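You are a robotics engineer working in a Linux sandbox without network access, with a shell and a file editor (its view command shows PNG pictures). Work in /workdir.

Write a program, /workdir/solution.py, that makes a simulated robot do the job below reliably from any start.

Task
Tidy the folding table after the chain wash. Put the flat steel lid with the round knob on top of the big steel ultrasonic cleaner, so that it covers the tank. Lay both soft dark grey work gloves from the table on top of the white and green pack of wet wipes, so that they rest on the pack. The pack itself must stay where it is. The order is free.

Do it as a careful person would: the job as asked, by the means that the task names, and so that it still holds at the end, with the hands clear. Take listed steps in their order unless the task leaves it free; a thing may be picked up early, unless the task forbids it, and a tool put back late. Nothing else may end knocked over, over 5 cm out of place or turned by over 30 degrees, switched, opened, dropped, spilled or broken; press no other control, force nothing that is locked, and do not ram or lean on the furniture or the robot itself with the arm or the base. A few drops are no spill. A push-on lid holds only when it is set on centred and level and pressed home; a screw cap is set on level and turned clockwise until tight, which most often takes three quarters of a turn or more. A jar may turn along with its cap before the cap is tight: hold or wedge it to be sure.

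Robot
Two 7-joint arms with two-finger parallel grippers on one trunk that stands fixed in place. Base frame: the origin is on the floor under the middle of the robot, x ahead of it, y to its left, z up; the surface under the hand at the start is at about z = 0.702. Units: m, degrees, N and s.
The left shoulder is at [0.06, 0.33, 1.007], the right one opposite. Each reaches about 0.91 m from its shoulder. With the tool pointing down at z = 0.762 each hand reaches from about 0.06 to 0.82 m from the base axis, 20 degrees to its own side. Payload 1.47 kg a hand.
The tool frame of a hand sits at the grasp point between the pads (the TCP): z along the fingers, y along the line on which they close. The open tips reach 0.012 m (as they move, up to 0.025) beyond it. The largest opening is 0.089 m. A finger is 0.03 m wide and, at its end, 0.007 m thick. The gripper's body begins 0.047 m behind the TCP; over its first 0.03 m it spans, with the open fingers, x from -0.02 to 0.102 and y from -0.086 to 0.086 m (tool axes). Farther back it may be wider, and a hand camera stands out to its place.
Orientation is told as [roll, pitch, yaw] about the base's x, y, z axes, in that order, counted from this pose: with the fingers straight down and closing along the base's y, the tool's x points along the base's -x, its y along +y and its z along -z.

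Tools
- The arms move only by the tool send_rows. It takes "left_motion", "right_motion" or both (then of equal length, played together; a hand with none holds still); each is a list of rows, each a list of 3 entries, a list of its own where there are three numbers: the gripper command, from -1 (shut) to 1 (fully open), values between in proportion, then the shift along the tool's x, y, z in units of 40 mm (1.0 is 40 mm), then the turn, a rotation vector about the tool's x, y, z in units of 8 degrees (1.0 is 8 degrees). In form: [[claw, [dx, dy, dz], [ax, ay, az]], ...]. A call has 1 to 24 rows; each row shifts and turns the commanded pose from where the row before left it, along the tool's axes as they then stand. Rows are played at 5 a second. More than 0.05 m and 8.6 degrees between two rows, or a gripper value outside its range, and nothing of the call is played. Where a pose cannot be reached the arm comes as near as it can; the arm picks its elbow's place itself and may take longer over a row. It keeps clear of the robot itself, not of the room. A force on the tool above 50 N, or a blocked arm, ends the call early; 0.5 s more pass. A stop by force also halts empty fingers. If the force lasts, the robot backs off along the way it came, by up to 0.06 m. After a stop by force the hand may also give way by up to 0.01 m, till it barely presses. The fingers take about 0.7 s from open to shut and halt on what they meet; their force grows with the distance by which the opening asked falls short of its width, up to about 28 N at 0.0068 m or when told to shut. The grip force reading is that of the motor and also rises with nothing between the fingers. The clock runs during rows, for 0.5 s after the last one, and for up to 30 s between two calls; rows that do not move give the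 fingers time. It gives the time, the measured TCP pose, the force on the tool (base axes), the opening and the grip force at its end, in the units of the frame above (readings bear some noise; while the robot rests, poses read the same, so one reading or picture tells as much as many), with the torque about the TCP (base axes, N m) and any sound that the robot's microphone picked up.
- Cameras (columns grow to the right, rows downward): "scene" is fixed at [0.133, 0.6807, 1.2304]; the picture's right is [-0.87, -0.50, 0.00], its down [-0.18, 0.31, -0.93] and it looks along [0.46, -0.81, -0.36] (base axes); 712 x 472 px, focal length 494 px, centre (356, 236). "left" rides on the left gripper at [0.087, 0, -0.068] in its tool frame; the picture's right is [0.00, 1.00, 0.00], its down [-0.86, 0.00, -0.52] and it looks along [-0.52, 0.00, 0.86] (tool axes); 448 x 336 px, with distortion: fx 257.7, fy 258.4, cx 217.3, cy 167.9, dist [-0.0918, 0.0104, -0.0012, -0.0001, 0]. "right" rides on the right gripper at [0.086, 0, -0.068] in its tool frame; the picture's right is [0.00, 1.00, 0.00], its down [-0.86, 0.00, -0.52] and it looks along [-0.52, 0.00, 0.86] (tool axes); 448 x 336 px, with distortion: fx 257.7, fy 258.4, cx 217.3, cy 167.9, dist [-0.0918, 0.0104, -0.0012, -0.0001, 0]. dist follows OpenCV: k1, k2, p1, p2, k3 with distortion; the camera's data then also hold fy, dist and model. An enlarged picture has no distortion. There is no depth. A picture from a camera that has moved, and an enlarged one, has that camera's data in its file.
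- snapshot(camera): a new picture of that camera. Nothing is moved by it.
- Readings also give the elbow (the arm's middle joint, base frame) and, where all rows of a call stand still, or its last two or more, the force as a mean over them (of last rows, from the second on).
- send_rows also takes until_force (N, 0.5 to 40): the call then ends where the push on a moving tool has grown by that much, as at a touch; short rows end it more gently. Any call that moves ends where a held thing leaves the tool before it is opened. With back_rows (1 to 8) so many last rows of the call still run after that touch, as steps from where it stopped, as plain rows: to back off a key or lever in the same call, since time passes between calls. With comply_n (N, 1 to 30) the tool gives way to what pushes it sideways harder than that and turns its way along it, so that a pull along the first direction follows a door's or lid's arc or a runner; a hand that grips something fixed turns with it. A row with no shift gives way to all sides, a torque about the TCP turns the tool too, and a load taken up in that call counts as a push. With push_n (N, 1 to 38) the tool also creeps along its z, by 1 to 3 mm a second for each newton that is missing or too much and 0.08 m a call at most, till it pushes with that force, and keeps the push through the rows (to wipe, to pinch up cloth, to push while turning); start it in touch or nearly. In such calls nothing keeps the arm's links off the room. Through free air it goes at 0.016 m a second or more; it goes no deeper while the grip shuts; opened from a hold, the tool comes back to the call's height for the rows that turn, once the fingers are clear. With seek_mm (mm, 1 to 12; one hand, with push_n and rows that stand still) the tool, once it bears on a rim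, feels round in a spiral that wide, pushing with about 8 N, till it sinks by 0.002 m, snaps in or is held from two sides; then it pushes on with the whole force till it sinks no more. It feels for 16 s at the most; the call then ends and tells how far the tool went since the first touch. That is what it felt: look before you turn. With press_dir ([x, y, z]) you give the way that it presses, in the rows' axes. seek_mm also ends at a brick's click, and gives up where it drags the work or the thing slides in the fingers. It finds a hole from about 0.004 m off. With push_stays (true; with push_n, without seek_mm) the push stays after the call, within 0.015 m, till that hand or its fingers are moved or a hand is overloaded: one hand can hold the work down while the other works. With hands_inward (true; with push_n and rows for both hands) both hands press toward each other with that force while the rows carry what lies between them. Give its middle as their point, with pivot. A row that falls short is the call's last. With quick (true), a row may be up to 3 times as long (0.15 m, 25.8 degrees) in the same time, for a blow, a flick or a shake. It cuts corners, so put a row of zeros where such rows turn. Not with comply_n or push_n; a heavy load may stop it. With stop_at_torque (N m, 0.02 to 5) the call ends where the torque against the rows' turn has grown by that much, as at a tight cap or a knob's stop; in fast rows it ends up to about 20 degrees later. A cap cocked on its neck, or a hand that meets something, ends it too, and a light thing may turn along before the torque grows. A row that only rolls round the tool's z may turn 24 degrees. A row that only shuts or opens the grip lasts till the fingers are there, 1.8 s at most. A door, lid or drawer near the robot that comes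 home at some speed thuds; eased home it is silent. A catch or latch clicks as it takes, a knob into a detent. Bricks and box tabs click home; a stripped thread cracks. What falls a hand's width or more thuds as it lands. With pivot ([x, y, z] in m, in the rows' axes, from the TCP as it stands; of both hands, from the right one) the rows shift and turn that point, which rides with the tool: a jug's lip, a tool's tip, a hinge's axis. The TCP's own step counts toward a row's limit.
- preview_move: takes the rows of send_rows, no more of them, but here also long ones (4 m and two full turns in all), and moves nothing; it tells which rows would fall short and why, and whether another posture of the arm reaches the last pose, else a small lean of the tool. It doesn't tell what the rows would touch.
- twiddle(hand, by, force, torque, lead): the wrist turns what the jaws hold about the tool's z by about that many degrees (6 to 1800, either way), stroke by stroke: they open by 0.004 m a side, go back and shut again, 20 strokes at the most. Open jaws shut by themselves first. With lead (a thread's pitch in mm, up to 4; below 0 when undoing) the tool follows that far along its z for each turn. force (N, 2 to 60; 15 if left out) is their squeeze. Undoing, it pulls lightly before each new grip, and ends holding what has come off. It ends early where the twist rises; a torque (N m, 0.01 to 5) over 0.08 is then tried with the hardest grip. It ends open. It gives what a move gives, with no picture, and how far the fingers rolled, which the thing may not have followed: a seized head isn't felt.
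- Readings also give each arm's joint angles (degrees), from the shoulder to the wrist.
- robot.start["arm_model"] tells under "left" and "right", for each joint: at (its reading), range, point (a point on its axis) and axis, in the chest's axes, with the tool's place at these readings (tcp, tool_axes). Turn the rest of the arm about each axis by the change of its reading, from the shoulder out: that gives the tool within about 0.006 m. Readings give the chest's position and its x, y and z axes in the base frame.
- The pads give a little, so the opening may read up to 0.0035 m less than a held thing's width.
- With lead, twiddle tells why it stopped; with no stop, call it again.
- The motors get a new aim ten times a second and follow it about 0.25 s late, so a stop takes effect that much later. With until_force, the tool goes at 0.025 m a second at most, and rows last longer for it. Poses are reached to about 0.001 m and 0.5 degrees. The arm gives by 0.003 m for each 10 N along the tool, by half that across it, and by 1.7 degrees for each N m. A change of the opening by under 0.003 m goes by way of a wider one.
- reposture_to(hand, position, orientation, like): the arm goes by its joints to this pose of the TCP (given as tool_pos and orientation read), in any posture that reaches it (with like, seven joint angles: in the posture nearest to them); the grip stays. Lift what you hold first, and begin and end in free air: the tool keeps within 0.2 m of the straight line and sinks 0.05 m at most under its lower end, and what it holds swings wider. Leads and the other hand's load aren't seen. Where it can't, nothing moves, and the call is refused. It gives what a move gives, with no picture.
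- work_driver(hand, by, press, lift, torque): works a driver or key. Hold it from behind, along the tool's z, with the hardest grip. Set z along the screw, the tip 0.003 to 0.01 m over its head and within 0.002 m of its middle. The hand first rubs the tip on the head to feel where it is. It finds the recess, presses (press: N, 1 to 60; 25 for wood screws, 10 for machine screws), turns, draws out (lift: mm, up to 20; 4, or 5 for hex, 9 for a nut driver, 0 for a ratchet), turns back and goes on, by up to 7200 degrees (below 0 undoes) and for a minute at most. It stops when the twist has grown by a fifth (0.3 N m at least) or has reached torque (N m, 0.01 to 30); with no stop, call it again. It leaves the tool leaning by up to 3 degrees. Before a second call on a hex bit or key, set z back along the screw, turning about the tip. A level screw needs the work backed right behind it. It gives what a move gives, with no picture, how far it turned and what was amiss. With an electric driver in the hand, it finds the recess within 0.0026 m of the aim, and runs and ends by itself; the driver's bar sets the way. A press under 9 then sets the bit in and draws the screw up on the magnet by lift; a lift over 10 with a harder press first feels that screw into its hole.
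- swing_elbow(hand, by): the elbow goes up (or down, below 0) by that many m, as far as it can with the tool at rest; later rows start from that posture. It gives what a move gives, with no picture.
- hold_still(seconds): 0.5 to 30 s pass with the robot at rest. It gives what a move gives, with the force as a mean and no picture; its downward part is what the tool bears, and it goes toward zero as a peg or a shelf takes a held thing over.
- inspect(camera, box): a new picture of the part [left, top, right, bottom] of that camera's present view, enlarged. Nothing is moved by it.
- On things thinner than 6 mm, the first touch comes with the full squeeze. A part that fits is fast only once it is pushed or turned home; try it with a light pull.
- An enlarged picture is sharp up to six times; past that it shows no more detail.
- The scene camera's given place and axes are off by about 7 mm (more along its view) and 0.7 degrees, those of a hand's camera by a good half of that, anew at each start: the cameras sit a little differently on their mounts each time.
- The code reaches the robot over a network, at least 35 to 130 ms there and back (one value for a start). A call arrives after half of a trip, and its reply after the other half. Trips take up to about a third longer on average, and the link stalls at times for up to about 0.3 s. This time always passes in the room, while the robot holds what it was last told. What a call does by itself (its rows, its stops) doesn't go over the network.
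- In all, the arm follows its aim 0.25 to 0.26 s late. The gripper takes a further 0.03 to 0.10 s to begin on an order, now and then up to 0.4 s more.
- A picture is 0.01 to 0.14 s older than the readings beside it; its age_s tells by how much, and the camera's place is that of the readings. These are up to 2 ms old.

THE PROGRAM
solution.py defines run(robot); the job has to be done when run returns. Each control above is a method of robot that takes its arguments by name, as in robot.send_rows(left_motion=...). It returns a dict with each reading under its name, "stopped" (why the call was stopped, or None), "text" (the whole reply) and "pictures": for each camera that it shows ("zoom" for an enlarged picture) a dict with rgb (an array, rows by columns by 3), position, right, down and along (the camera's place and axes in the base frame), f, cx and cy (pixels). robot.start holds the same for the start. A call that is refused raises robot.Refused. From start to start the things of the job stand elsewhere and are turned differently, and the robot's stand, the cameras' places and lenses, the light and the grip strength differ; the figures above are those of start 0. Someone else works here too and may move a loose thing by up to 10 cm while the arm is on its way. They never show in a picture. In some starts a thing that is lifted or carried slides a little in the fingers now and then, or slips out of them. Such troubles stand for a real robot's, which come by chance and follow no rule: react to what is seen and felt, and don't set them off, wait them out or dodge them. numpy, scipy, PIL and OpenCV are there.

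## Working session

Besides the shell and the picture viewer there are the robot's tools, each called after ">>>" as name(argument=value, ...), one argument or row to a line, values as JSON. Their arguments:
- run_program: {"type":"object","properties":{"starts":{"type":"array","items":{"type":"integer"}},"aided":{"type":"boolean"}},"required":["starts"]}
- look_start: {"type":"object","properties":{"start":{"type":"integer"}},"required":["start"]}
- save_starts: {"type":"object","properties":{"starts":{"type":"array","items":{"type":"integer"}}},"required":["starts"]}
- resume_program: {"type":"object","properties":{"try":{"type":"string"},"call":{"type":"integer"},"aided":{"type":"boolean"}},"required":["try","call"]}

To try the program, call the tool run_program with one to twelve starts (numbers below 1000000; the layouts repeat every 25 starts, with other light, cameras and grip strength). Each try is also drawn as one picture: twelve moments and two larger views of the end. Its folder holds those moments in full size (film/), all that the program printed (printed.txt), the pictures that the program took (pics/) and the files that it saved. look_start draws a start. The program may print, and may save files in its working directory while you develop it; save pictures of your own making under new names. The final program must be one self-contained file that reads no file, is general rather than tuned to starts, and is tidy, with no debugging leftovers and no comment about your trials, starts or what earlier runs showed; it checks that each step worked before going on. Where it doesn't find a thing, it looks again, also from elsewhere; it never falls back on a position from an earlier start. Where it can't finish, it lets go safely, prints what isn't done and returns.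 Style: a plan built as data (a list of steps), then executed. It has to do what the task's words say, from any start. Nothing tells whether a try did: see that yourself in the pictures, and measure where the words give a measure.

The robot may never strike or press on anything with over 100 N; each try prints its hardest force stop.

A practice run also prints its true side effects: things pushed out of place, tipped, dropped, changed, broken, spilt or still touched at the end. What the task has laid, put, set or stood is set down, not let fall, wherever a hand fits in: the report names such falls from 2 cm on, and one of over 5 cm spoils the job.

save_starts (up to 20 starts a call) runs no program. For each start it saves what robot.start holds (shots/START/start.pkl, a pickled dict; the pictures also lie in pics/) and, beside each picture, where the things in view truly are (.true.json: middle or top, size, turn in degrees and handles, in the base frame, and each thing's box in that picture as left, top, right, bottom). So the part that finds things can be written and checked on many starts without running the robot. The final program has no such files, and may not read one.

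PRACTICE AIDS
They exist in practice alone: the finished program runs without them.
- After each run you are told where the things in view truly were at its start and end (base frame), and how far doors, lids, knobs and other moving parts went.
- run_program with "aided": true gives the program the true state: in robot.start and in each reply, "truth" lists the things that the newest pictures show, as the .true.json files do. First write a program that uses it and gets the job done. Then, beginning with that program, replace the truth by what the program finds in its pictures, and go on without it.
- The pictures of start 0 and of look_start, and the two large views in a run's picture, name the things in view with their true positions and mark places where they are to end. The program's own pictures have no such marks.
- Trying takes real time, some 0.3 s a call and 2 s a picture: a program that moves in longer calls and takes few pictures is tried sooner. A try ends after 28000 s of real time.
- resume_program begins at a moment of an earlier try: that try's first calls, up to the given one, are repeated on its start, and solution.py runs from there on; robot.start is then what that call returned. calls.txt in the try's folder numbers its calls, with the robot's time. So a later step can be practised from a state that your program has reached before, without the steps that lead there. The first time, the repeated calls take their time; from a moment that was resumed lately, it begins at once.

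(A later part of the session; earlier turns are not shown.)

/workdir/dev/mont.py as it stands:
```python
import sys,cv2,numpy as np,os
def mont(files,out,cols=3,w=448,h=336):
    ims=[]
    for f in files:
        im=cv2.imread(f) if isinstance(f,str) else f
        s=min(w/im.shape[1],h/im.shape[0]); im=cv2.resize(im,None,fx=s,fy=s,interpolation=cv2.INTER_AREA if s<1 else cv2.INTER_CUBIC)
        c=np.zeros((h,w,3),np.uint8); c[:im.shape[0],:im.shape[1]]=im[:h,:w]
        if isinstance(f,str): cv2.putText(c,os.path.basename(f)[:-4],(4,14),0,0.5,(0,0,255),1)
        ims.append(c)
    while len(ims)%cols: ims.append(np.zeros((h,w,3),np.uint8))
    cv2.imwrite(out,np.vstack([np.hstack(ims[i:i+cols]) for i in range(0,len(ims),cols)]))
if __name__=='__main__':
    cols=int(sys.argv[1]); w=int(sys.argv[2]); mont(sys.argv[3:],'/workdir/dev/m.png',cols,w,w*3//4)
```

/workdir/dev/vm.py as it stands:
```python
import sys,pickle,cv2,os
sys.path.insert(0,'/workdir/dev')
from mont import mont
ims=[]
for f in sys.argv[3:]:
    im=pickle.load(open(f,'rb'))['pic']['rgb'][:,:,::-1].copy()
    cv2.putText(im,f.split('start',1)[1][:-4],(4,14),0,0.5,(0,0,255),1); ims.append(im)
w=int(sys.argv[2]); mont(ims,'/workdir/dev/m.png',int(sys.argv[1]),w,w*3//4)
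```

```bash
cd /workdir/runs; for s in 0 1 2; do echo == $s; awk '/STEP find_pot/{f=1} f' 013_start$s/log.txt | grep -v "look_at\|recover\|  pic" | cut -c1-190 | head -$([ $s = 0 ] && echo 52 || echo 38); done; python /workdir/dev/vm.py 3 448 $(for s in 0 1 2; do ls /workdir/runs/013_start$s/v*count* | tail -2; done)
```

```text
== 0
STEP find_pot pot=([702.3, 259.7, 812.0], 0.0, 0.0)
STEP count_gloves pack=([557.6, 7.1, 792.0], 99.0, 0.0) []
STEP find_glove cuff=([542.6, 148.9, 733.4], 81.5, 0.0)
STEP choose_cuff_grip [([546.6, 175.3, 732.2], 81.5, 10.0), np.float64(0.007264372784226753)]
  grasp_glove>travel 4 t 94.6 [546.7, 175.6, 772.1] [0.0, 9.9, -98.4] F [-1.2, 0.2, 0.1] w 0.086  
  grasp_glove 14 t 98.0 [546.9, 176.1, 739.8] [0.1, 9.8, -98.4] F [-0.4, 0.5, 0.1] w 0.086 stopped in row 14 (left hand): the force on the tool changed by as much as was asked; the  
TROUBLE grasp_glove the fingers met something above the cuff
STEP count_gloves pack=([556.6, 6.1, 792.0], 99.0, 0.0) []
STEP find_glove cuff=([542.1, 149.2, 734.6], 81.1, 0.0)
STEP choose_cuff_grip [([546.2, 175.6, 733.4], 81.1, 10.0), np.float64(0.00830612002712391)]
  grasp_glove>travel 4 t 115.8 [547.1, 174.3, 774.0] [0.1, 9.8, -98.9] F [0.1, -0.4, 1.0] w 0.0862  
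  grasp_glove 14 t 119.1 [545.7, 175.9, 739.2] [0.2, 9.7, -98.9] F [-1.2, 0.2, 1.0] w 0.0862 stopped in row 13 (left hand): the force on the tool changed by as much as was asked; the  
TROUBLE grasp_glove the fingers met something above the cuff
STEP count_gloves pack=([555.6, 8.1, 792.0], 99.0, 0.0) []
STEP find_glove cuff=([541.9, 148.7, 733.4], 81.1, 0.0)
STEP choose_cuff_grip [([546.1, 175.1, 732.2], 81.1, 10.0), np.float64(0.005713259648866343)]
  grasp_glove>travel 4 t 137.6 [546.0, 176.1, 771.5] [-0.4, 9.9, -99.1] F [0.6, -0.4, 0.4] w 0.0862  
  grasp_glove 14 t 140.9 [545.6, 175.1, 739.2] [0.4, 9.8, -98.5] F [0.3, 0.2, -0.4] w 0.0862 stopped in row 14 (left hand): the force on the tool changed by as much as was asked; the  [('pac
TROUBLE grasp_glove the fingers met something above the cuff
STEP count_gloves pack=([557.6, 7.1, 792.0], 99.0, 0.0) []
STEP find_glove cuff=([542.4, 149.2, 733.7], 81.4, 0.0)
STEP choose_cuff_grip [([546.4, 175.6, 732.5], 81.4, 10.0), np.float64(0.007550538077898733)]
  grasp_glove>travel 4 t 157.8 [547.6, 175.9, 771.0] [0.1, 9.8, -98.2] F [0.0, -0.2, 0.2] w 0.0861  
  grasp_glove 13 t 161.2 [546.8, 177.2, 736.6] [0.1, 10.1, -98.0] F [-0.1, 0.3, 1.1] w 0.0861 stopped in row 13 (left hand): the force on the tool changed by as much as was asked; the  
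  grasp_glove 11 t 165.3 [510.9, 179.0, 752.8] [0.4, 10.4, -98.6] F [-0.5, 0.5, 10.9] w 0.0031  [('gl', [534, 252, 745], 0.788), ('gl', [537, 268, 709], 0.72)]
  grasp_glove 4 t 166.8 [510.0, 181.5, 827.4] [-0.2, 10.2, -98.6] F [-0.2, 0.2, 0.9] w 0.0027  [('gl', [551, 249, 794], 0.816), ('gl', [536, 268, 710], 0.72)]
STEP grasp_glove
STEP choose_bed [([506.6, 87.2, 827.0], -76.2, 15.0)]
  lay_glove>travel 24 t 172.5 [399.3, 133.5, 979.9] [-0.2, 13.5, 165.6] F [-0.6, 0.0, 0.1] w 0.0024  [('gl', [481, 111, 932], 0.991)]
  lay_glove>travel 15 t 176.2 [506.6, 87.4, 925.7] [0.3, 15.1, 104.0] F [0.5, 0.3, -0.7] w 0.0024  [('gl', [528, 5, 880], 0.939)]
  lay_glove 6 t 178.1 [510.9, 88.8, 846.4] [-0.5, 15.2, 103.7] F [2.8, 2.7, 5.2] w 0.0024  [('gl', [534, 10, 834], 0.896)]
  lay_glove 18 t 180.4 [508.7, 88.5, 834.4] [-0.7, 15.3, 103.8] F [0.2, -0.4, 2.3] w 0.0024 stopped in row 9 (left hand): the force on the tool changed by as much as was asked; the c [('gl',
  lay_glove 4 t 182.4 [508.6, 89.1, 833.6] [-0.5, 15.4, 103.9] F [-0.5, -0.9, 0.1] w 0.0861  [('gl', [512, -2, 800], 0.811)]
  lay_glove 6 t 184.2 [508.4, 89.1, 922.9] [-0.5, 15.4, 103.9] F [-0.2, 0.1, -0.1] w 0.0861  
STEP lay_glove
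STEP count_gloves pack=([562.6, 9.1, 792.0], 99.0, 0.0) [([471.9, 97.9, 802.0], -70.4, 0.0)]
STEP find_glove cuff=([512.6, 165.8, 718.5], 79.6, 0.0)
STEP choose_cuff_grip [([517.9, 194.3, 715.6], 79.6, 0.0), np.float64(0.010260339291895113)]
  grasp_glove>travel 5 t 197.0 [518.8, 193.2, 756.8] [-0.1, -0.1, -100.2] F [0.5, 0.3, 0.0] w 0.086  
  grasp_glove 14 t 200.4 [517.6, 195.2, 715.4] [-0.1, -0.1, -100.7] F [0.1, 0.2, 0.5] w 0.086  
  grasp_glove 11 t 204.3 [480.7, 201.6, 727.2] [0.0, 0.0, -100.4] F [0.1, -0.4, 3.3] w 0.0129  [('gl', [498, 274, 715], 0.74)]
  grasp_glove 4 t 205.8 [479.8, 202.0, 805.9] [0.0, 0.0, -100.5] F [1.0, 1.2, -0.3] w 0.0129  [('gl', [490, 267, 772], 0.819)]
STEP grasp_glove
STEP choose_bed [([575.1, 99.2, 827.0], -80.2, 15.0)]
  lay_glove>travel 24 t 211.4 [400.5, 150.5, 980.4] [0.1, 9.3, 162.3] F [-0.4, 0.2, -0.1] w 0.0129  [('gl', [468, 136, 953], 0.995)]
  lay_glove>travel 18 t 215.8 [576.3, 99.9, 925.9] [0.3, 15.0, 100.1] F [0.9, -0.2, -0.5] w 0.0129  [('gl', [596, 32, 905], 0.944)]
  lay_glove 6 t 217.6 [574.6, 99.0, 841.8] [0.0, 14.7, 99.5] F [-0.2, 0.1, 0.8] w 0.0129  [('gl', [510, -4, 800], 0.811), ('gl', [593, 28, 828], 0.861)]
  lay_glove 16 t 221.5 [574.6, 98.4, 814.3] [-0.1, 15.2, 99.6] F [0.3, -0.6, -0.4] w 0.0129 stopped in row 16 (left hand): the force on the tool changed by as much as was asked; the  [('gl',
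  lay_glove 4 t 223.5 [574.6, 98.6, 814.1] [0.0, 15.2, 99.8] F [-0.4, -0.4, 0.3] w 0.086  [('gl', [500, -9, 799], 0.811), ('gl', [585, 22, 803], 0.825)]
  lay_glove 6 t 225.3 [573.9, 98.2, 904.7] [0.0, 15.2, 99.8] F [0.5, -0.3, 0.0] w 0.086  
STEP lay_glove
STEP count_gloves pack=([562.6, 9.1, 792.0], 99.0, 0.0) [([568.6, 126.8, 802.0], -77.3, 0.0)]
== 1
STEP find_pot pot=([652.5, 208.1, 812.0], 0.0, 0.0)
STEP count_gloves pack=([448.8, 3.6, 792.0], 174.0, 0.0) []
STEP find_glove cuff=([493.7, 99.1, 733.2], 82.5, 0.0)
STEP choose_cuff_grip [([497.1, 124.5, 732.7], 82.5, 15.0), np.float64(0.010821413427261615)]
  grasp_glove>travel 4 t 89.6 [496.7, 124.1, 773.5] [0.3, 14.7, -97.6] F [0.6, 0.0, 0.6] w 0.0858  
  grasp_glove 14 t 93.1 [496.8, 124.4, 732.4] [-0.1, 15.0, -97.6] F [0.1, 0.0, -0.1] w 0.0858  
  grasp_glove 11 t 96.7 [459.9, 125.7, 743.6] [-0.1, 14.9, -97.6] F [0.8, 0.2, 0.7] w 0.0121  [('gl', [473, 207, 733], 0.762), ('gl', [467, 220, 710], 0.72)]
  grasp_glove 4 t 98.1 [459.6, 126.2, 822.8] [-0.2, 14.9, -97.6] F [0.0, -0.6, -0.4] w 0.0115  [('gl', [465, 199, 789], 0.841)]
STEP grasp_glove
STEP choose_bed [([358.2, -25.0, 827.0], -1.2, 15.0)]
  lay_glove>travel 24 t 103.8 [400.0, 49.2, 1100.0] [0.1, 15.0, -167.2] F [-0.6, -0.3, 0.6] w 0.0115  [('gl', [471, 70, 1067], 1.118)]
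  lay_glove>travel 11 t 106.7 [357.0, -24.4, 926.6] [-0.1, 15.0, 178.6] F [-0.3, 0.2, -0.1] w 0.0115  [('gl', [431, -21, 893], 0.945)]
  lay_glove 6 t 108.5 [358.9, -24.2, 842.3] [-0.2, 14.9, 178.6] F [-0.8, -0.8, -0.1] w 0.0115  [('gl', [439, -20, 822], 0.861)]
  lay_glove 16 t 112.4 [358.9, -25.4, 814.1] [-0.2, 15.0, 178.6] F [-0.6, -0.2, 0.5] w 0.0115 stopped in row 16 (left hand): the force on the tool changed by as much as was asked; the  [('gl
  lay_glove 4 t 114.4 [359.1, -25.5, 814.3] [0.0, 15.2, 179.2] F [-0.6, 0.2, 0.0] w 0.0863  [('gl', [442, -26, 800], 0.811)]
  lay_glove 6 t 116.3 [358.5, -26.0, 903.6] [0.1, 15.2, 179.2] F [-0.1, -0.9, 0.8] w 0.0863  
STEP lay_glove
STEP count_gloves pack=([448.8, 3.6, 792.0], 174.0, 0.0) [([335.5, -26.0, 802.0], -1.3, 0.0)]
STEP find_glove cuff=([435.8, 121.8, 718.5], 75.2, 0.0)
STEP choose_cuff_grip [([443.2, 149.9, 715.6], 75.2, 0.0), np.float64(0.01357389000310971)]
  grasp_glove>travel 5 t 125.9 [444.1, 150.1, 754.6] [-0.5, -0.1, -104.7] F [0.6, -0.9, -0.6] w 0.0863  
  grasp_glove 14 t 129.4 [442.6, 150.4, 715.5] [0.2, -0.1, -104.8] F [-0.7, 0.3, -0.4] w 0.0863  
  grasp_glove 11 t 132.9 [406.4, 159.6, 727.2] [0.1, 0.0, -104.7] F [-1.2, 0.3, 3.4] w 0.0126  [('gl', [430, 230, 715], 0.74)]
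  grasp_glove 4 t 134.3 [406.2, 159.3, 806.3] [0.2, 0.0, -104.7] F [0.6, -0.1, -1.2] w 0.0122  [('gl', [421, 223, 772], 0.819)]
STEP grasp_glove
STEP choose_bed [([366.1, 50.4, 827.0], -10.8, 15.0)]
  lay_glove>travel 21 t 139.3 [364.5, 51.1, 926.7] [-0.1, 15.3, 169.2] F [0.4, 0.5, 0.7] w 0.0122  [('gl', [435, 43, 908], 0.945)]
  lay_glove 6 t 141.2 [366.9, 50.1, 842.5] [0.2, 14.9, 169.3] F [-0.9, -0.2, -1.3] w 0.0122  [('gl', [443, -26, 800], 0.811), ('gl', [440, 42, 832], 0.862)]
  lay_glove 16 t 145.1 [366.4, 50.2, 814.1] [0.2, 14.9, 169.3] F [0.2, -0.3, 0.2] w 0.0122 stopped in row 16 (left hand): the force on the tool changed by as much as was asked; the  [('gl', 
  lay_glove 4 t 146.9 [366.0, 49.8, 814.1] [0.0, 15.2, 169.0] F [0.5, 0.2, 0.1] w 0.0863  [('gl', [446, -33, 800], 0.81), ('gl', [441, 32, 809], 0.836)]
  lay_glove 6 t 148.8 [365.5, 49.9, 904.6] [0.0, 15.2, 169.0] F [-0.3, -0.6, -0.6] w 0.0863  
STEP lay_glove
STEP count_gloves pack=([448.8, 3.6, 792.0], 174.0, 0.0) []
TROUBLE find_glove a glove that is not on the pack is nowhere to be seen
TROUBLE find_glove a glove that is not on the pack is nowhere to be seen
TROUBLE find_glove a glove that is not on the pack is nowhere to be seen
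TROUBLE find_glove a glove that is not on the pack is nowhere to be seen
TROUBLE find_glove a glove that is not on the pack is nowhere to be seen
== 2
STEP find_pot pot=([652.7, 209.3, 812.0], 0.0, 0.0)
STEP count_gloves pack=([519.2, -50.1, 792.0], -87.0, 0.0) []
STEP find_glove cuff=([493.2, 93.8, 725.8], 82.0, 0.0)
STEP choose_cuff_grip [([497.3, 122.5, 722.9], 82.0, 0.0), np.float64(0.0038586417232785025)]
  grasp_glove>travel 5 t 95.7 [497.5, 121.1, 763.4] [-0.2, 0.1, -98.0] F [0.4, -0.8, 0.2] w 0.0862  
  grasp_glove 14 t 99.1 [498.4, 123.6, 720.6] [-0.1, -0.3, -98.0] F [0.2, 0.3, -1.0] w 0.0862  
TROUBLE grasp_glove the glove is not where it was
STEP count_gloves pack=([521.2, -48.1, 792.0], -87.0, 0.0) []
STEP find_glove cuff=([493.3, 95.2, 728.6], 82.3, 0.0)
STEP choose_cuff_grip [([497.0, 122.8, 726.6], 82.3, 5.0), np.float64(0.004999019251294354)]
  grasp_glove>travel 5 t 116.1 [496.3, 123.6, 765.1] [0.0, 5.2, -97.6] F [-0.1, 0.0, -0.5] w 0.086  
  grasp_glove 13 t 119.3 [497.1, 121.8, 728.3] [0.1, 5.2, -97.6] F [-0.3, 0.0, 0.5] w 0.086  
  grasp_glove 11 t 123.2 [459.8, 126.2, 740.1] [0.0, 5.2, -97.8] F [0.6, 0.5, 2.9] w 0.0132  [('gl', [472, 210, 732], 0.761), ('gl', [480, 216, 711], 0.726)]
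  grasp_glove 4 t 124.5 [461.0, 126.0, 819.7] [-0.1, 5.0, -97.8] F [-0.8, 0.5, 0.6] w 0.0122  [('gl', [466, 200, 785], 0.841), ('gl', [480, 216, 710], 0.72)]
STEP grasp_glove
STEP choose_bed [([478.8, 36.9, 827.0], -82.2, 15.0)]
  lay_glove>travel 24 t 130.2 [399.5, 81.4, 1099.1] [0.2, 9.8, -172.8] F [-0.3, 0.4, 0.3] w 0.0122  [('gl', [470, 97, 1064], 1.121)]
  lay_glove>travel 23 t 135.5 [477.6, 37.3, 925.4] [0.1, 14.7, 97.9] F [-0.1, 0.5, 0.5] w 0.0122  [('gl', [496, -35, 896], 0.947)]
  lay_glove 6 t 137.3 [478.9, 37.0, 843.0] [0.1, 15.2, 97.4] F [-0.7, -0.4, -0.2] w 0.0122  [('gl', [499, -41, 827], 0.864)]
  lay_glove 17 t 141.4 [479.8, 37.8, 814.4] [0.1, 15.2, 97.9] F [-0.1, -0.6, 1.6] w 0.0122 stopped in row 17 (left hand): the force on the tool changed by as much as was asked; the  [('gl', 
  lay_glove 4 t 143.2 [479.7, 37.6, 814.2] [0.2, 14.7, 97.9] F [-0.2, 0.7, 0.2] w 0.086  [('gl', [492, -46, 799], 0.812)]
  lay_glove 6 t 145.0 [477.1, 38.1, 904.9] [0.0, 14.8, 97.9] F [0.1, 0.4, -0.7] w 0.086  
STEP lay_glove
STEP count_gloves pack=([521.2, -48.1, 792.0], -87.0, 0.0) [([489.1, 76.1, 802.0], -92.1, 0.0)]
STEP find_glove cuff=([479.7, 112.6, 720.7], 91.4, 0.0)
STEP choose_cuff_grip [([479.0, 141.6, 717.7], 91.4, 0.0), np.float64(-0.00021408132299867433)]
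  grasp_glove>travel 5 t 156.0 [477.9, 142.6, 756.5] [-0.2, -0.2, -88.6] F [1.3, 0.0, 0.3] w 0.086  
  grasp_glove 13 t 159.4 [481.0, 139.7, 718.9] [0.3, -0.1, -88.6] F [-0.5, 0.6, -0.1] w 0.086  
  grasp_glove 11 t 163.2 [442.4, 139.9, 730.3] [0.1, 0.1, -88.7] F [-0.2, 0.5, -0.1] w 0.013  [('gl', [443, 216, 716], 0.742)]
  grasp_glove 4 t 164.6 [442.4, 139.7, 807.9] [0.1, 0.1, -88.7] F [-0.1, -0.2, -0.5] w 0.013  [('gl', [440, 207, 772], 0.82)]
STEP grasp_glove
STEP choose_bed [([478.8, 36.9, 827.0], -82.2, 15.0)]
  lay_glove>travel 24 t 170.3 [400.9, 88.4, 1162.1] [0.2, 5.4, -150.8] F [-0.1, 0.8, -0.5] w 0.013  [('gl', [457, 126, 1127], 1.175)]
  lay_glove>travel 24 t 175.8 [478.2, 35.9, 1045.5] [0.0, 14.9, 97.5] F [0.3, -0.2, -0.7] w 0.013  [('gl', [496, -33, 1022], 1.061)]
  lay_glove>travel 4 t 177.2 [478.8, 39.6, 924.6] [-0.1, 14.9, 98.0] F [0.2, 0.8, -0.3] w 0.013  [('gl', [497, -31, 902], 0.941)]
  lay_glove 6 t 179.0 [481.0, 33.9, 842.0] [-0.1, 14.9, 98.0] F [0.4, 0.3, 0.1] w 0.013  [('gl', [494, -67, 799], 0.813), ('gl', [499, -40, 831], 0.859)]
  lay_glove 16 t 182.2 [479.1, 37.1, 822.9] [0.0, 15.3, 97.5] F [0.4, -0.5, 2.4] w 0.013 stopped in row 13 (left hand): the force on the tool changed by as much as was asked; the  [('gl', [4
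  lay_glove 4 t 184.2 [478.7, 37.4, 822.3] [0.1, 15.3, 97.5] F [0.2, 0.1, 0.9] w 0.0857  [('gl', [486, -64, 799], 0.814), ('gl', [486, -41, 816], 0.831)]
```

View /workdir/dev/m.png

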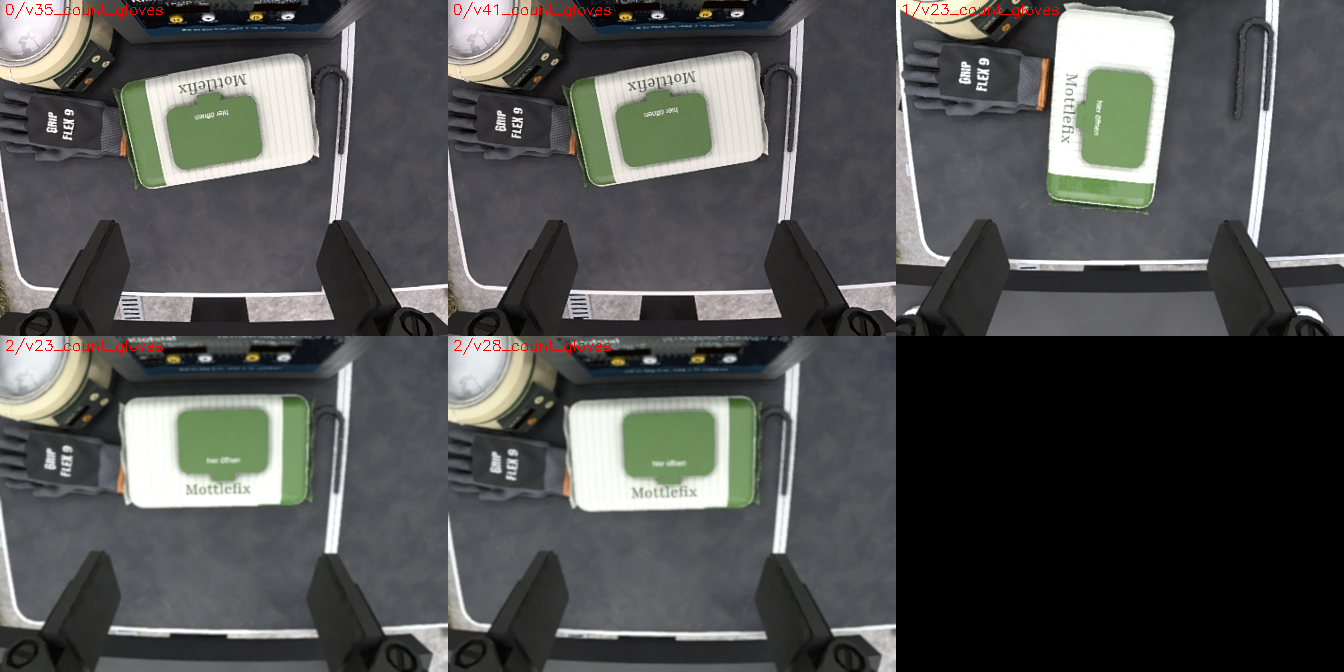

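```bash
cd /workdir && wc -l dev/main.py && sed -n 1,480p dev/main.py
```

```text
967 dev/main.py
"""Put the steel lid on the ultrasonic cleaner and lay both work gloves on the pack of wipes."""
import math
from collections import namedtuple
from functools import partial
from itertools import product

import cv2
import numpy as np
from scipy.ndimage import map_coordinates
from scipy.optimize import least_squares
from scipy.spatial.transform import Rotation

UP = np.array([0.0, 0.0, 1.0])
TABLE_Z = 0.702


# ------------------------------------------------------------------ geometry

def wrap(angle, period=360.0):
    return (angle + period / 2) % period - period / 2


def about_z(angle):
    return Rotation.from_euler("z", angle, degrees=True).as_matrix()


def heading(angle):
    return np.array([math.cos(math.radians(angle)), math.sin(math.radians(angle)), 0.0])


def bearing(vector):
    return math.degrees(math.atan2(vector[1], vector[0]))


def lean(azimuth, tilt):
    """Tool axes with the camera toward `azimuth` and the fingers raised that way by `tilt`."""
    return Rotation.from_euler("yz", [-tilt, azimuth], degrees=True).as_matrix() @ np.diag([1.0, -1.0, -1.0])


class Pose(namedtuple("Pose", "at axes")):
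    """Place and axes of a thing or of a tool."""

    @classmethod
    def level(cls, x, y, z, yaw):
        return cls(np.array([x, y, z], float), about_z(yaw))

    @property
    def yaw(self):
        return bearing(self.axes[:, 0])

    def out(self, points):
        return self.at + np.asarray(points) @ self.axes.T

    def into(self, points):
        return (np.asarray(points) - self.at) @ self.axes

    def carrying(self, inner):
        return Pose(self.out(inner.at), self.axes @ inner.axes)

    def inverse(self):
        return Pose(self.into(np.zeros(3)), self.axes.T)

    def nudged(self, step):
        """Shifted by step[:3] and turned by the rotation vector step[3:], in base axes."""
        return Pose(self.at + step[:3], Rotation.from_rotvec(step[3:]).as_matrix() @ self.axes)

    def shifted(self, shift):
        return Pose(self.at + shift, self.axes)


# ------------------------------------------------------------------- gripper

FULL_OPENING = 0.0887


def tip_reach(opening):
    """How far the finger tips reach beyond the TCP; they swing on a parallel linkage."""
    return math.sqrt(0.055 ** 2 - (opening / 2 - 0.0088) ** 2) - 0.030


def finger_corners(opening, side):
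    """Corners of one finger and its linkage, in tool axes."""
    tip, inner = tip_reach(opening), opening / 2
    profile = [(inner, tip), (inner + 0.007, tip), (inner + 0.036, tip - 0.061),
               (max(inner + 0.042, 0.06), -0.07), (inner, -0.07)]
    return np.array([(x, side * y, z) for x in (-0.015, 0.015) for y, z in profile])


def hand_points(opening):
    """Points on the skin of fingers, camera, gripper body and wrist, in tool axes."""
    slabs = [(-0.02, 0.102, 0.03, -0.047), (-0.065, 0.102, 0.04, -0.09), (-0.065, 0.07, 0.045, -0.14),
             (-0.055, 0.055, 0.055, -0.2), (-0.055, 0.055, 0.055, -0.28)]
    body = [(x, y, z) for back, front, half, z in slabs
            for x in np.linspace(back, front, 4) for y in (-half, 0, half)]
    return np.vstack([finger_corners(opening, -1), finger_corners(opening, 1), body])


# -------------------------------------------------------------------- vision

class View:
    """One picture of a hand camera. `mount` is that camera's shift and turn on its seat."""

    def __init__(self, picture, tool, opening, mount):
        self.rgb = np.asarray(picture["rgb"], np.float32)
        self.grey = cv2.GaussianBlur(self.rgb.mean(axis=2), (0, 0), 0.6)
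        self.camera = Pose(np.array(picture["position"]),
                           np.array([picture["right"], picture["down"], picture["along"]]).T)
        self.focal = np.array([picture["f"], picture["fy"]])
        self.centre = np.array([picture["cx"], picture["cy"]])
        self.dist = np.array(picture["dist"])
        self.mount = mount
        self.clear = np.ones(self.grey.shape, np.uint8)
        for side in (-1, 1):
            outline = cv2.convexHull(self.pixels(tool.out(finger_corners(opening, side))).astype(np.int32))
            cv2.fillConvexPoly(self.clear, outline, 0)
        self.clear = cv2.erode(self.clear, np.ones((13, 13), np.uint8))
        self.clear[:2] = self.clear[-2:] = self.clear[:, :2] = self.clear[:, -2:] = 0

    def pixels(self, points, mount=None):
        mount = self.mount if mount is None else mount
        local = self.camera.into(points) - mount[:3]
        local = local - np.cross(mount[3:], local)
        x, y = np.moveaxis(np.clip(local[..., :2] / np.maximum(local[..., 2:], 1e-3), -1.5, 1.5), -1, 0)
        k1, k2, p1, p2, k3 = self.dist
        r2 = x * x + y * y
        radial = 1 + r2 * (k1 + r2 * (k2 + r2 * k3))
        bent = [x * radial + 2 * p1 * x * y + p2 * (r2 + 2 * x * x),
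                y * radial + p1 * (r2 + 2 * y * y) + 2 * p2 * x * y]
        return self.centre + self.focal * np.stack(bent, axis=-1)

    @property
    def eye(self):
        return self.camera.out(self.mount[:3])

    def middle(self, z):
        """The point at height z in the middle of what the fingers leave free of the picture."""
        ray = self.camera.axes @ [0, -0.15, 1]
        return self.eye + ray * (z - self.eye[2]) / ray[2]

    def shows(self, pixels):
        return map_coordinates(self.clear, [pixels[..., 1], pixels[..., 0]], order=0) > 0

    def plan(self, centre, half, cell):
        """The level plane through `centre` as seen from above: colours, where it is seen, and its points."""
        steps = np.arange(-half, half + cell / 2, cell)
        points = centre + np.stack(np.broadcast_arrays(steps[:, None], steps[None, :], 0.0), axis=-1)
        pixels = self.pixels(points).astype(np.float32)
        blur = 0.4 * cell * self.focal[0] / np.linalg.norm(centre - self.eye)
        source = cv2.GaussianBlur(self.rgb, (0, 0), blur)
        return cv2.remap(source, pixels, None, cv2.INTER_LINEAR), self.shows(pixels), points


def rectangle(length, width, z, sign, corner=0.02):
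    """Edge points (x, y, z, outward normal, sign) of a rectangle; sign is that of the brightness step outward."""
    rows = []
    for side in (-1, 1):
        for t in np.linspace(-1, 1, int(length / 0.008)) * (length / 2 - corner):
            rows.append((t, side * width / 2, z, 0, side, 0, sign))
        for t in np.linspace(-1, 1, int(width / 0.008)) * (width / 2 - corner):
            rows.append((side * length / 2, t, z, side, 0, 0, sign))
    return np.array(rows)


def oval(half_x, half_y, z, sign):
    turn = np.linspace(0, 2 * np.pi, 48, endpoint=False)
    normals = np.column_stack([half_y * np.cos(turn), half_x * np.sin(turn), 0 * turn])
    normals /= np.linalg.norm(normals, axis=1, keepdims=True)
    return np.column_stack([half_x * np.cos(turn), half_y * np.sin(turn), z + 0 * turn, normals, sign + 0 * turn])


def best_match(layers, points, cell, stamp, angles):
    """Slide and turn a stamp over the layers of a plan; stamp(angle) gives points and a weight for each layer."""
    best = (-np.inf, None)
    for angle in angles:
        spots, weights = stamp(angle)
        cells = np.round(spots[:, :2] / cell).astype(int)
        radius = np.abs(cells).max(axis=0)
        kernel = np.zeros((*(2 * radius + 1), len(layers)), np.float32)
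        np.add.at(kernel, tuple((cells + radius).T), weights)
        score = sum(cv2.filter2D(layer.astype(np.float32), -1, kernel[..., k], borderType=cv2.BORDER_CONSTANT)
                    for k, layer in enumerate(layers))
        peak = np.unravel_index(score.argmax(), score.shape)
        if score[peak] > best[0]:
            best = (float(score[peak]), Pose.level(*points[peak], angle))
    return best


def match_outline(view, edges, centre, half):
    """Rough pose of a level outline at the height of `centre`."""
    cell = 0.004
    rgb, seen, points = view.plan(centre, half, cell)
    grey = cv2.GaussianBlur(np.log(rgb.mean(axis=2) + 30), (0, 0), 0.7)
    gx, gy = np.gradient(grey)
    scale = seen / (np.hypot(gx, gy) + 0.04)

    def stamp(angle):
        turn = about_z(angle).T
        return edges[:, :3] @ turn, (edges[:, 3:6] @ turn)[:, :2] * edges[:, 6:] / len(edges)

    return best_match([gx * scale, gy * scale], points, cell, stamp, np.arange(0, 180, 2.5))


Found = namedtuple("Found", "spots pixels normals expected")


def find_edges(view, edges, pose, span, mount=None):
    """Look up to `span` pixels to each side of an outline for the real edges."""
    pixels = view.pixels(pose.out(edges[:, :3]), mount)
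    along = view.pixels(pose.out(edges[:, :3] + 1e-3 * np.cross(UP, edges[:, 3:6])), mount) - pixels
    outward = view.pixels(pose.out(edges[:, :3] + 1e-3 * edges[:, 3:6]), mount) - pixels
    along /= np.linalg.norm(along, axis=1, keepdims=True) + 1e-9
    normals = along[:, ::-1] * [1, -1]
    normals *= np.sign(np.sum(normals * outward, axis=1, keepdims=True))
    offsets = np.arange(-span - 1, span + 1.01, 0.25)
    track = pixels[:, None] + offsets[None, :, None] * normals[:, None]
    profile = sum(map_coordinates(view.grey, (track + s * along[:, None])[..., ::-1].transpose(2, 0, 1),
                                  order=1, mode="nearest") for s in (-1, 0, 1)) / 3
    step = (profile[:, 6:] - profile[:, :-6]) / 1.5 * edges[:, 6:]
    offsets = offsets[3:-3]
    crest = np.zeros(step.shape, bool)
    crest[:, 1:-1] = (step[:, 1:-1] >= step[:, :-2]) & (step[:, 1:-1] > step[:, 2:]) & (step[:, 1:-1] > 3)
    merit = crest * np.sqrt(np.abs(step)) * np.exp(-0.5 * (offsets / span) ** 2)
    pick = merit.argmax(axis=1)
    seen = view.shows(pixels)
    good = seen & (merit.max(axis=1) > 0)
    return Found(edges[good, :3], (pixels + offsets[pick, None] * normals)[good], normals[good], int(seen.sum()))


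def misfit(view, found, pose, mount=None):
    return np.sum((view.pixels(pose.out(found.spots), mount) - found.pixels) * found.normals, axis=1)


def support(view, edges, pose):
    """The share of the visible outline that lies on real edges, and the share of the outline that is visible."""
    slack = max(1.0, 0.001 * view.focal[0] / np.linalg.norm(pose.at - view.eye))
    found = find_edges(view, edges, pose, 2 * slack)
    return np.sum(np.abs(misfit(view, found, pose)) < slack) / max(found.expected, 1), found.expected / len(edges)


MOUNT_SPREAD = np.array([0.003, 0.003, 0.004, 0.006, 0.006, 0.006])
# How far a pose may be from its guess: shift in m, then turn in rad.
LEVEL = np.array([0.02, 0.02, 0.0005, 0.002, 0.002, 0.1])
FREE = np.array([0.03, 0.03, 0.03, 0.2, 0.2, 0.2])
NEAR = np.array([0.003, 0.003, 0.001, 0.005, 0.005, 0.03])
HELD = np.array([0.002, 0.002, 0.002, 0.05, 0.05, 0.05])
KNOWN = np.array([0.0003, 0.0003, 0.0003, 0.002, 0.002, 0.002])


def fit_outline(views, edges, guess, spread=LEVEL, slack=0.008, calibrate=False):
    """Fit an outline to the edges in all views; with `calibrate` the camera's mount is fitted too."""
    mount = views[0].mount
    state = np.r_[np.zeros(6), mount / MOUNT_SPREAD] if calibrate else np.zeros(6)

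    def unpack(values):
        return guess.nudged(values[:6] * spread), values[6:] * MOUNT_SPREAD if calibrate else mount

    for share in (1.0, 0.6, 0.35, 0.2):
        pose, seat = unpack(state)
        spans = [max(2.0, share * slack * view.focal[0] / np.linalg.norm(pose.at - view.eye)) for view in views]
        found = [find_edges(view, edges, pose, span, seat) for view, span in zip(views, spans)]

        def residuals(values):
            trial, trial_seat = unpack(values)
            parts = [values]
            for view, edge, span in zip(views, found, spans):
                scaled = misfit(view, edge, trial, trial_seat) / (0.3 * span)
                parts.append(0.15 * span * np.sign(scaled) * np.sqrt(np.log1p(scaled ** 2)))
            return np.concatenate(parts)

        state = least_squares(residuals, state, max_nfev=15).x
    return unpack(state)


# ------------------------------------------------------------ the known things

FLANGE_EDGES = np.vstack([rectangle(0.3265, 0.1712, 0, -1), rectangle(0.292, 0.142, 0, 1)])
DOME_EDGES = oval(0.0265, 0.0355, -0.008, 1)
LID_EDGES = np.vstack([FLANGE_EDGES, DOME_EDGES])
LID_Z = TABLE_Z + 0.0092                    # flange of the lid as it lies on the table
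KNOB = np.array([0, 0, 0.016])              # head of the knob, from the flange
KNOB_WIDTH = 0.0235
RIM_EDGES = np.vstack([rectangle(0.326, 0.180, 0, -1), rectangle(0.290, 0.143, 0, 1, corner=0.025)])
RIM_Z = TABLE_Z + 0.262
PACK_Z = TABLE_Z + 0.090                    # top of the pack's flap
PACK_HALF = np.array([0.125, 0.075])
POT_Z = TABLE_Z + 0.110                     # top of the cream pot that stands beside the gloves
CUFF_WIDTH = 0.069
CUFF_TO_PRINT = 0.099
GLOVE_THICKNESS = 0.0165


def grid(half_x, half_y, cell):
    x, y = np.meshgrid(np.arange(-half_x, half_x + 1e-6, cell), np.arange(-half_y, half_y + 1e-6, cell))
    return np.column_stack([x.ravel(), y.ravel(), np.zeros(x.size)])


def balanced(inside):
    """Stamp weights that give 0 on an even surface and 1 on a perfect match."""
    return np.where(inside, 0.5 / inside.sum(), -0.5 / (~inside).sum())[:, None]


def match_pack(view, centre, half):
    """The pack shows a green flap and a green band on white."""
    cell = 0.003
    rgb, seen, points = view.plan(np.r_[centre[:2], PACK_Z], half, cell)
    red, green, blue = np.moveaxis(rgb, -1, 0)
    is_green = (green > 1.12 * red) & (green > 1.25 * blue) & (green > 70)
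    is_white = rgb.min(axis=2) > 165
    spots = grid(0.111, 0.066, cell)
    painted = np.all(np.abs(spots[:, :2] - [0.0085, 0.0105]) < [0.057, 0.039], axis=1) | (spots[:, 0] > 0.084)
    weights = balanced(painted)
    return best_match([seen * (is_green * 1.0 - is_white)], points, cell,
                      lambda angle: (spots @ about_z(angle).T, weights), np.arange(-180, 180, 3.0))


def match_pot(view, centre, half):
    """The pot shows a cream ring round a steel bowl."""
    cell = 0.002
    rgb, seen, points = view.plan(np.r_[centre[:2], POT_Z], half, cell)
    red, green, blue = np.moveaxis(rgb, -1, 0)
    is_cream = (green > 1.08 * blue) & (red > 0.97 * green) & (red < 1.18 * green) & (red > 130)
    spots = grid(0.086, 0.086, cell)
    radius = np.linalg.norm(spots, axis=1)
    ring = (radius > 0.062) & (radius < 0.086)
    return best_match([seen * (2.0 * is_cream - 1)], points, cell,
                      lambda angle: (spots[ring], balanced(radius[ring] > 0.074)), [0.0])


class Cuff(namedtuple("Cuff", "pose mark lettering eye")):
    """A sight of a glove: the middle of its trim with x toward the fingers, its best landmark, its amount of print."""

    def at_height(self, z):
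        ray = self.pose.at - self.eye
        return Pose(self.eye + ray * (z - self.eye[2]) / ray[2], self.pose.axes)


def glove_layers(rgb, seen, cell):
    """Where a plan shows orange trim, white print on dark cloth, and dark cloth."""
    red, green, blue = np.moveaxis(rgb, -1, 0)
    hue = (green - blue) / np.maximum(red - blue, 1)
    orange = (red > 1.4 * blue) & (red > blue + 40) & (hue > 0.2) & (hue < 0.68)
    grey = rgb.mean(axis=2)
    size = int(0.012 / cell) | 1
    ground = cv2.morphologyEx(grey, cv2.MORPH_OPEN, np.ones((size, size), np.uint8))
    plain = np.ptp(rgb, axis=2) < 0.2 * grey + 8
    printed = plain & (grey > 1.3 * ground + 45) & (ground < 140)
    return orange & seen, printed & seen, plain & (grey < 140) & seen


def match_cuffs(view, centre, half):
    """All gloves near `centre`, taken to lie at its height; the one that shows the most print comes first."""
    cell = 0.002
    rgb, seen, points = view.plan(centre, half, cell)
    orange = glove_layers(rgb, seen, cell)[0]
    count, labels = cv2.connectedComponents(cv2.dilate(orange.astype(np.uint8), np.ones((3, 3), np.uint8)))
    cuffs = []
    for label in range(1, count):
        trim = points[orange & (labels == label)]
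        if len(trim) < 25:
            continue
        axis = np.linalg.svd(trim - trim.mean(axis=0), full_matrices=False)[2][0]
        along = (trim - trim.mean(axis=0)) @ axis
        side_by_side = np.ptp(along) > 1.5 * CUFF_WIDTH
        for t in [along.min() + CUFF_WIDTH / 2, along.max() - CUFF_WIDTH / 2] if side_by_side else [0]:
            ways = [refine_cuff(view, Pose.level(*(trim.mean(axis=0) + t * axis), bearing(axis) + turn))
                    for turn in (-90, 90)]
            best = max(filter(None, ways), key=lambda cuff: cuff.lettering, default=None)
            if best and all(np.linalg.norm(best.mark - cuff.mark) > 0.025 for cuff in cuffs):
                cuffs.append(best)
    return sorted(cuffs, key=lambda cuff: -cuff.lettering)


def read_print(letters, pose):
    """Shift and turn a cuff pose to suit the two lines of print on the glove's back; also gives those letters."""
    middle = pose.out([CUFF_TO_PRINT, 0, 0])
    for reach in 0.06, 0.045, 0.038, 0.036:
        near = letters[np.linalg.norm(letters - middle, axis=1) < reach]
        if len(near) < 150:
            return pose, []
        middle = near.mean(axis=0)
    if np.linalg.svd(near - middle, compute_uv=False)[1] < 0.008 * math.sqrt(len(near)):
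        return pose, []

    def sharpness(yaw):
        lines = np.histogram((near - middle) @ heading(yaw), 80, (-0.04, 0.04))[0]
        return np.sum(np.convolve(lines, [1, 2, 3, 2, 1]) ** 2)

    yaw = max(pose.yaw + np.arange(-25, 26), key=sharpness)
    return Pose.level(*(middle - CUFF_TO_PRINT * heading(yaw)), yaw), near


def refine_cuff(view, pose):
    """Centre a rough cuff pose on the trim and aim it along the glove; None where there is no glove."""
    cell = 0.001
    rgb, seen, points = view.plan(pose.out([0.06, 0, 0]), 0.11, cell)
    orange, printed, dark = glove_layers(rgb, seen, cell)
    pose, letters = read_print(points[printed], pose)
    for depth in 0.025, 0.011, 0.007:
        local = pose.into(points)
        trim = local[orange & (np.abs(local[..., 0]) < depth) & (np.abs(local[..., 1]) < 0.039)]
        if len(trim) < 100 or np.ptp(trim[:, 1]) < 0.6 * CUFF_WIDTH:
            return None
        aside = np.percentile(trim[:, 1], [2, 98]).mean() if depth < 0.02 else 0
        middle = pose.out([np.median(trim[:, 0]), aside, 0])
        square = pose.yaw - math.degrees(math.atan(np.polyfit(trim[:, 1], trim[:, 0], 1)[0]))
        pose = Pose.level(*middle, bearing(np.mean(letters, axis=0) - middle) if len(letters) else square)
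    wrist = seen & (np.abs(local[..., 0] - 0.04) < 0.025) & (np.abs(local[..., 1]) < 0.025)
    if dark[wrist].sum() < 0.85 * max(wrist.sum(), 500):
        return None
    return Cuff(pose, np.mean(letters, axis=0) if len(letters) else pose.at, len(letters), view.eye)


def cross_sights(first, second):
    """Where two lines of sight onto the same landmark meet, and by how much they miss each other."""
    rays = [cuff.mark - cuff.eye for cuff in (first, second)]
    reach = np.linalg.lstsq(np.column_stack([rays[0], -rays[1]]), second.eye - first.eye, rcond=None)[0]
    ends = first.eye + reach[0] * rays[0], second.eye + reach[1] * rays[1]
    return ends[1], np.linalg.norm(ends[1] - ends[0])


def is_lid(view, pose, least=0.6):
    """Whether both the flange and the dome under the knob show where `pose` has them."""
    flange, share = support(view, FLANGE_EDGES, pose)
    return flange > least and share > 0.15 and support(view, DOME_EDGES, pose)[0] > 0.3


def spot_lid(view):
    """The lid on the table, on the cleaner, or resting on something between the two."""
    for z in LID_Z, RIM_Z, LID_Z + 0.04, PACK_Z + 0.01:
        if view.eye[2] > z + 0.15:
            rough = match_outline(view, FLANGE_EDGES, view.middle(z), 0.4)[1]
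            for slack in 0.01, 0.03:
                pose = fit_outline([view], LID_EDGES, rough, FREE, slack)[0]
                if is_lid(view, pose) and support(view, FLANGE_EDGES, pose)[1] > 0.6:
                    return pose
    return None


def spot_rim(view):
    rough = match_outline(view, RIM_EDGES, view.middle(RIM_Z), 0.35)[1]
    pose = fit_outline([view], RIM_EDGES, rough)[0]
    good, share = support(view, RIM_EDGES, pose)
    return pose if good > 0.5 and share > 0.6 else None


def spot_pack(view):
    score, pose = match_pack(view, view.middle(PACK_Z), 0.38)
    return pose if score > 0.6 else None


def spot_pot(view):
    score, pose = match_pot(view, view.middle(POT_Z), 0.3)
    return pose if score > 0.45 else None


# ---------------------------------------------------------------------- arms

class Trouble(Exception):
    """A step did not go as planned."""


class Arm:
    def __init__(self, robot, side):
        self.robot, self.side = robot, side
        self.sign = 1 if side == "left" else -1
        self.shoulder = np.array([0.06, 0.33 * self.sign, 1.007])
        self.reading = robot.start
        self.opening = FULL_OPENING
        self.mount = np.zeros(6)

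    @property
    def pose(self):
        turn = Rotation.from_euler("xyz", self.reading[self.side + "_orientation"], degrees=True)
        return Pose(np.array(self.reading[self.side + "_tool_pos"]), turn.as_matrix() @ np.diag([-1.0, 1.0, -1.0]))

    @property
    def width(self):
        return self.reading[self.side + "_gripper_width"]

    def azimuth(self, pose):
```

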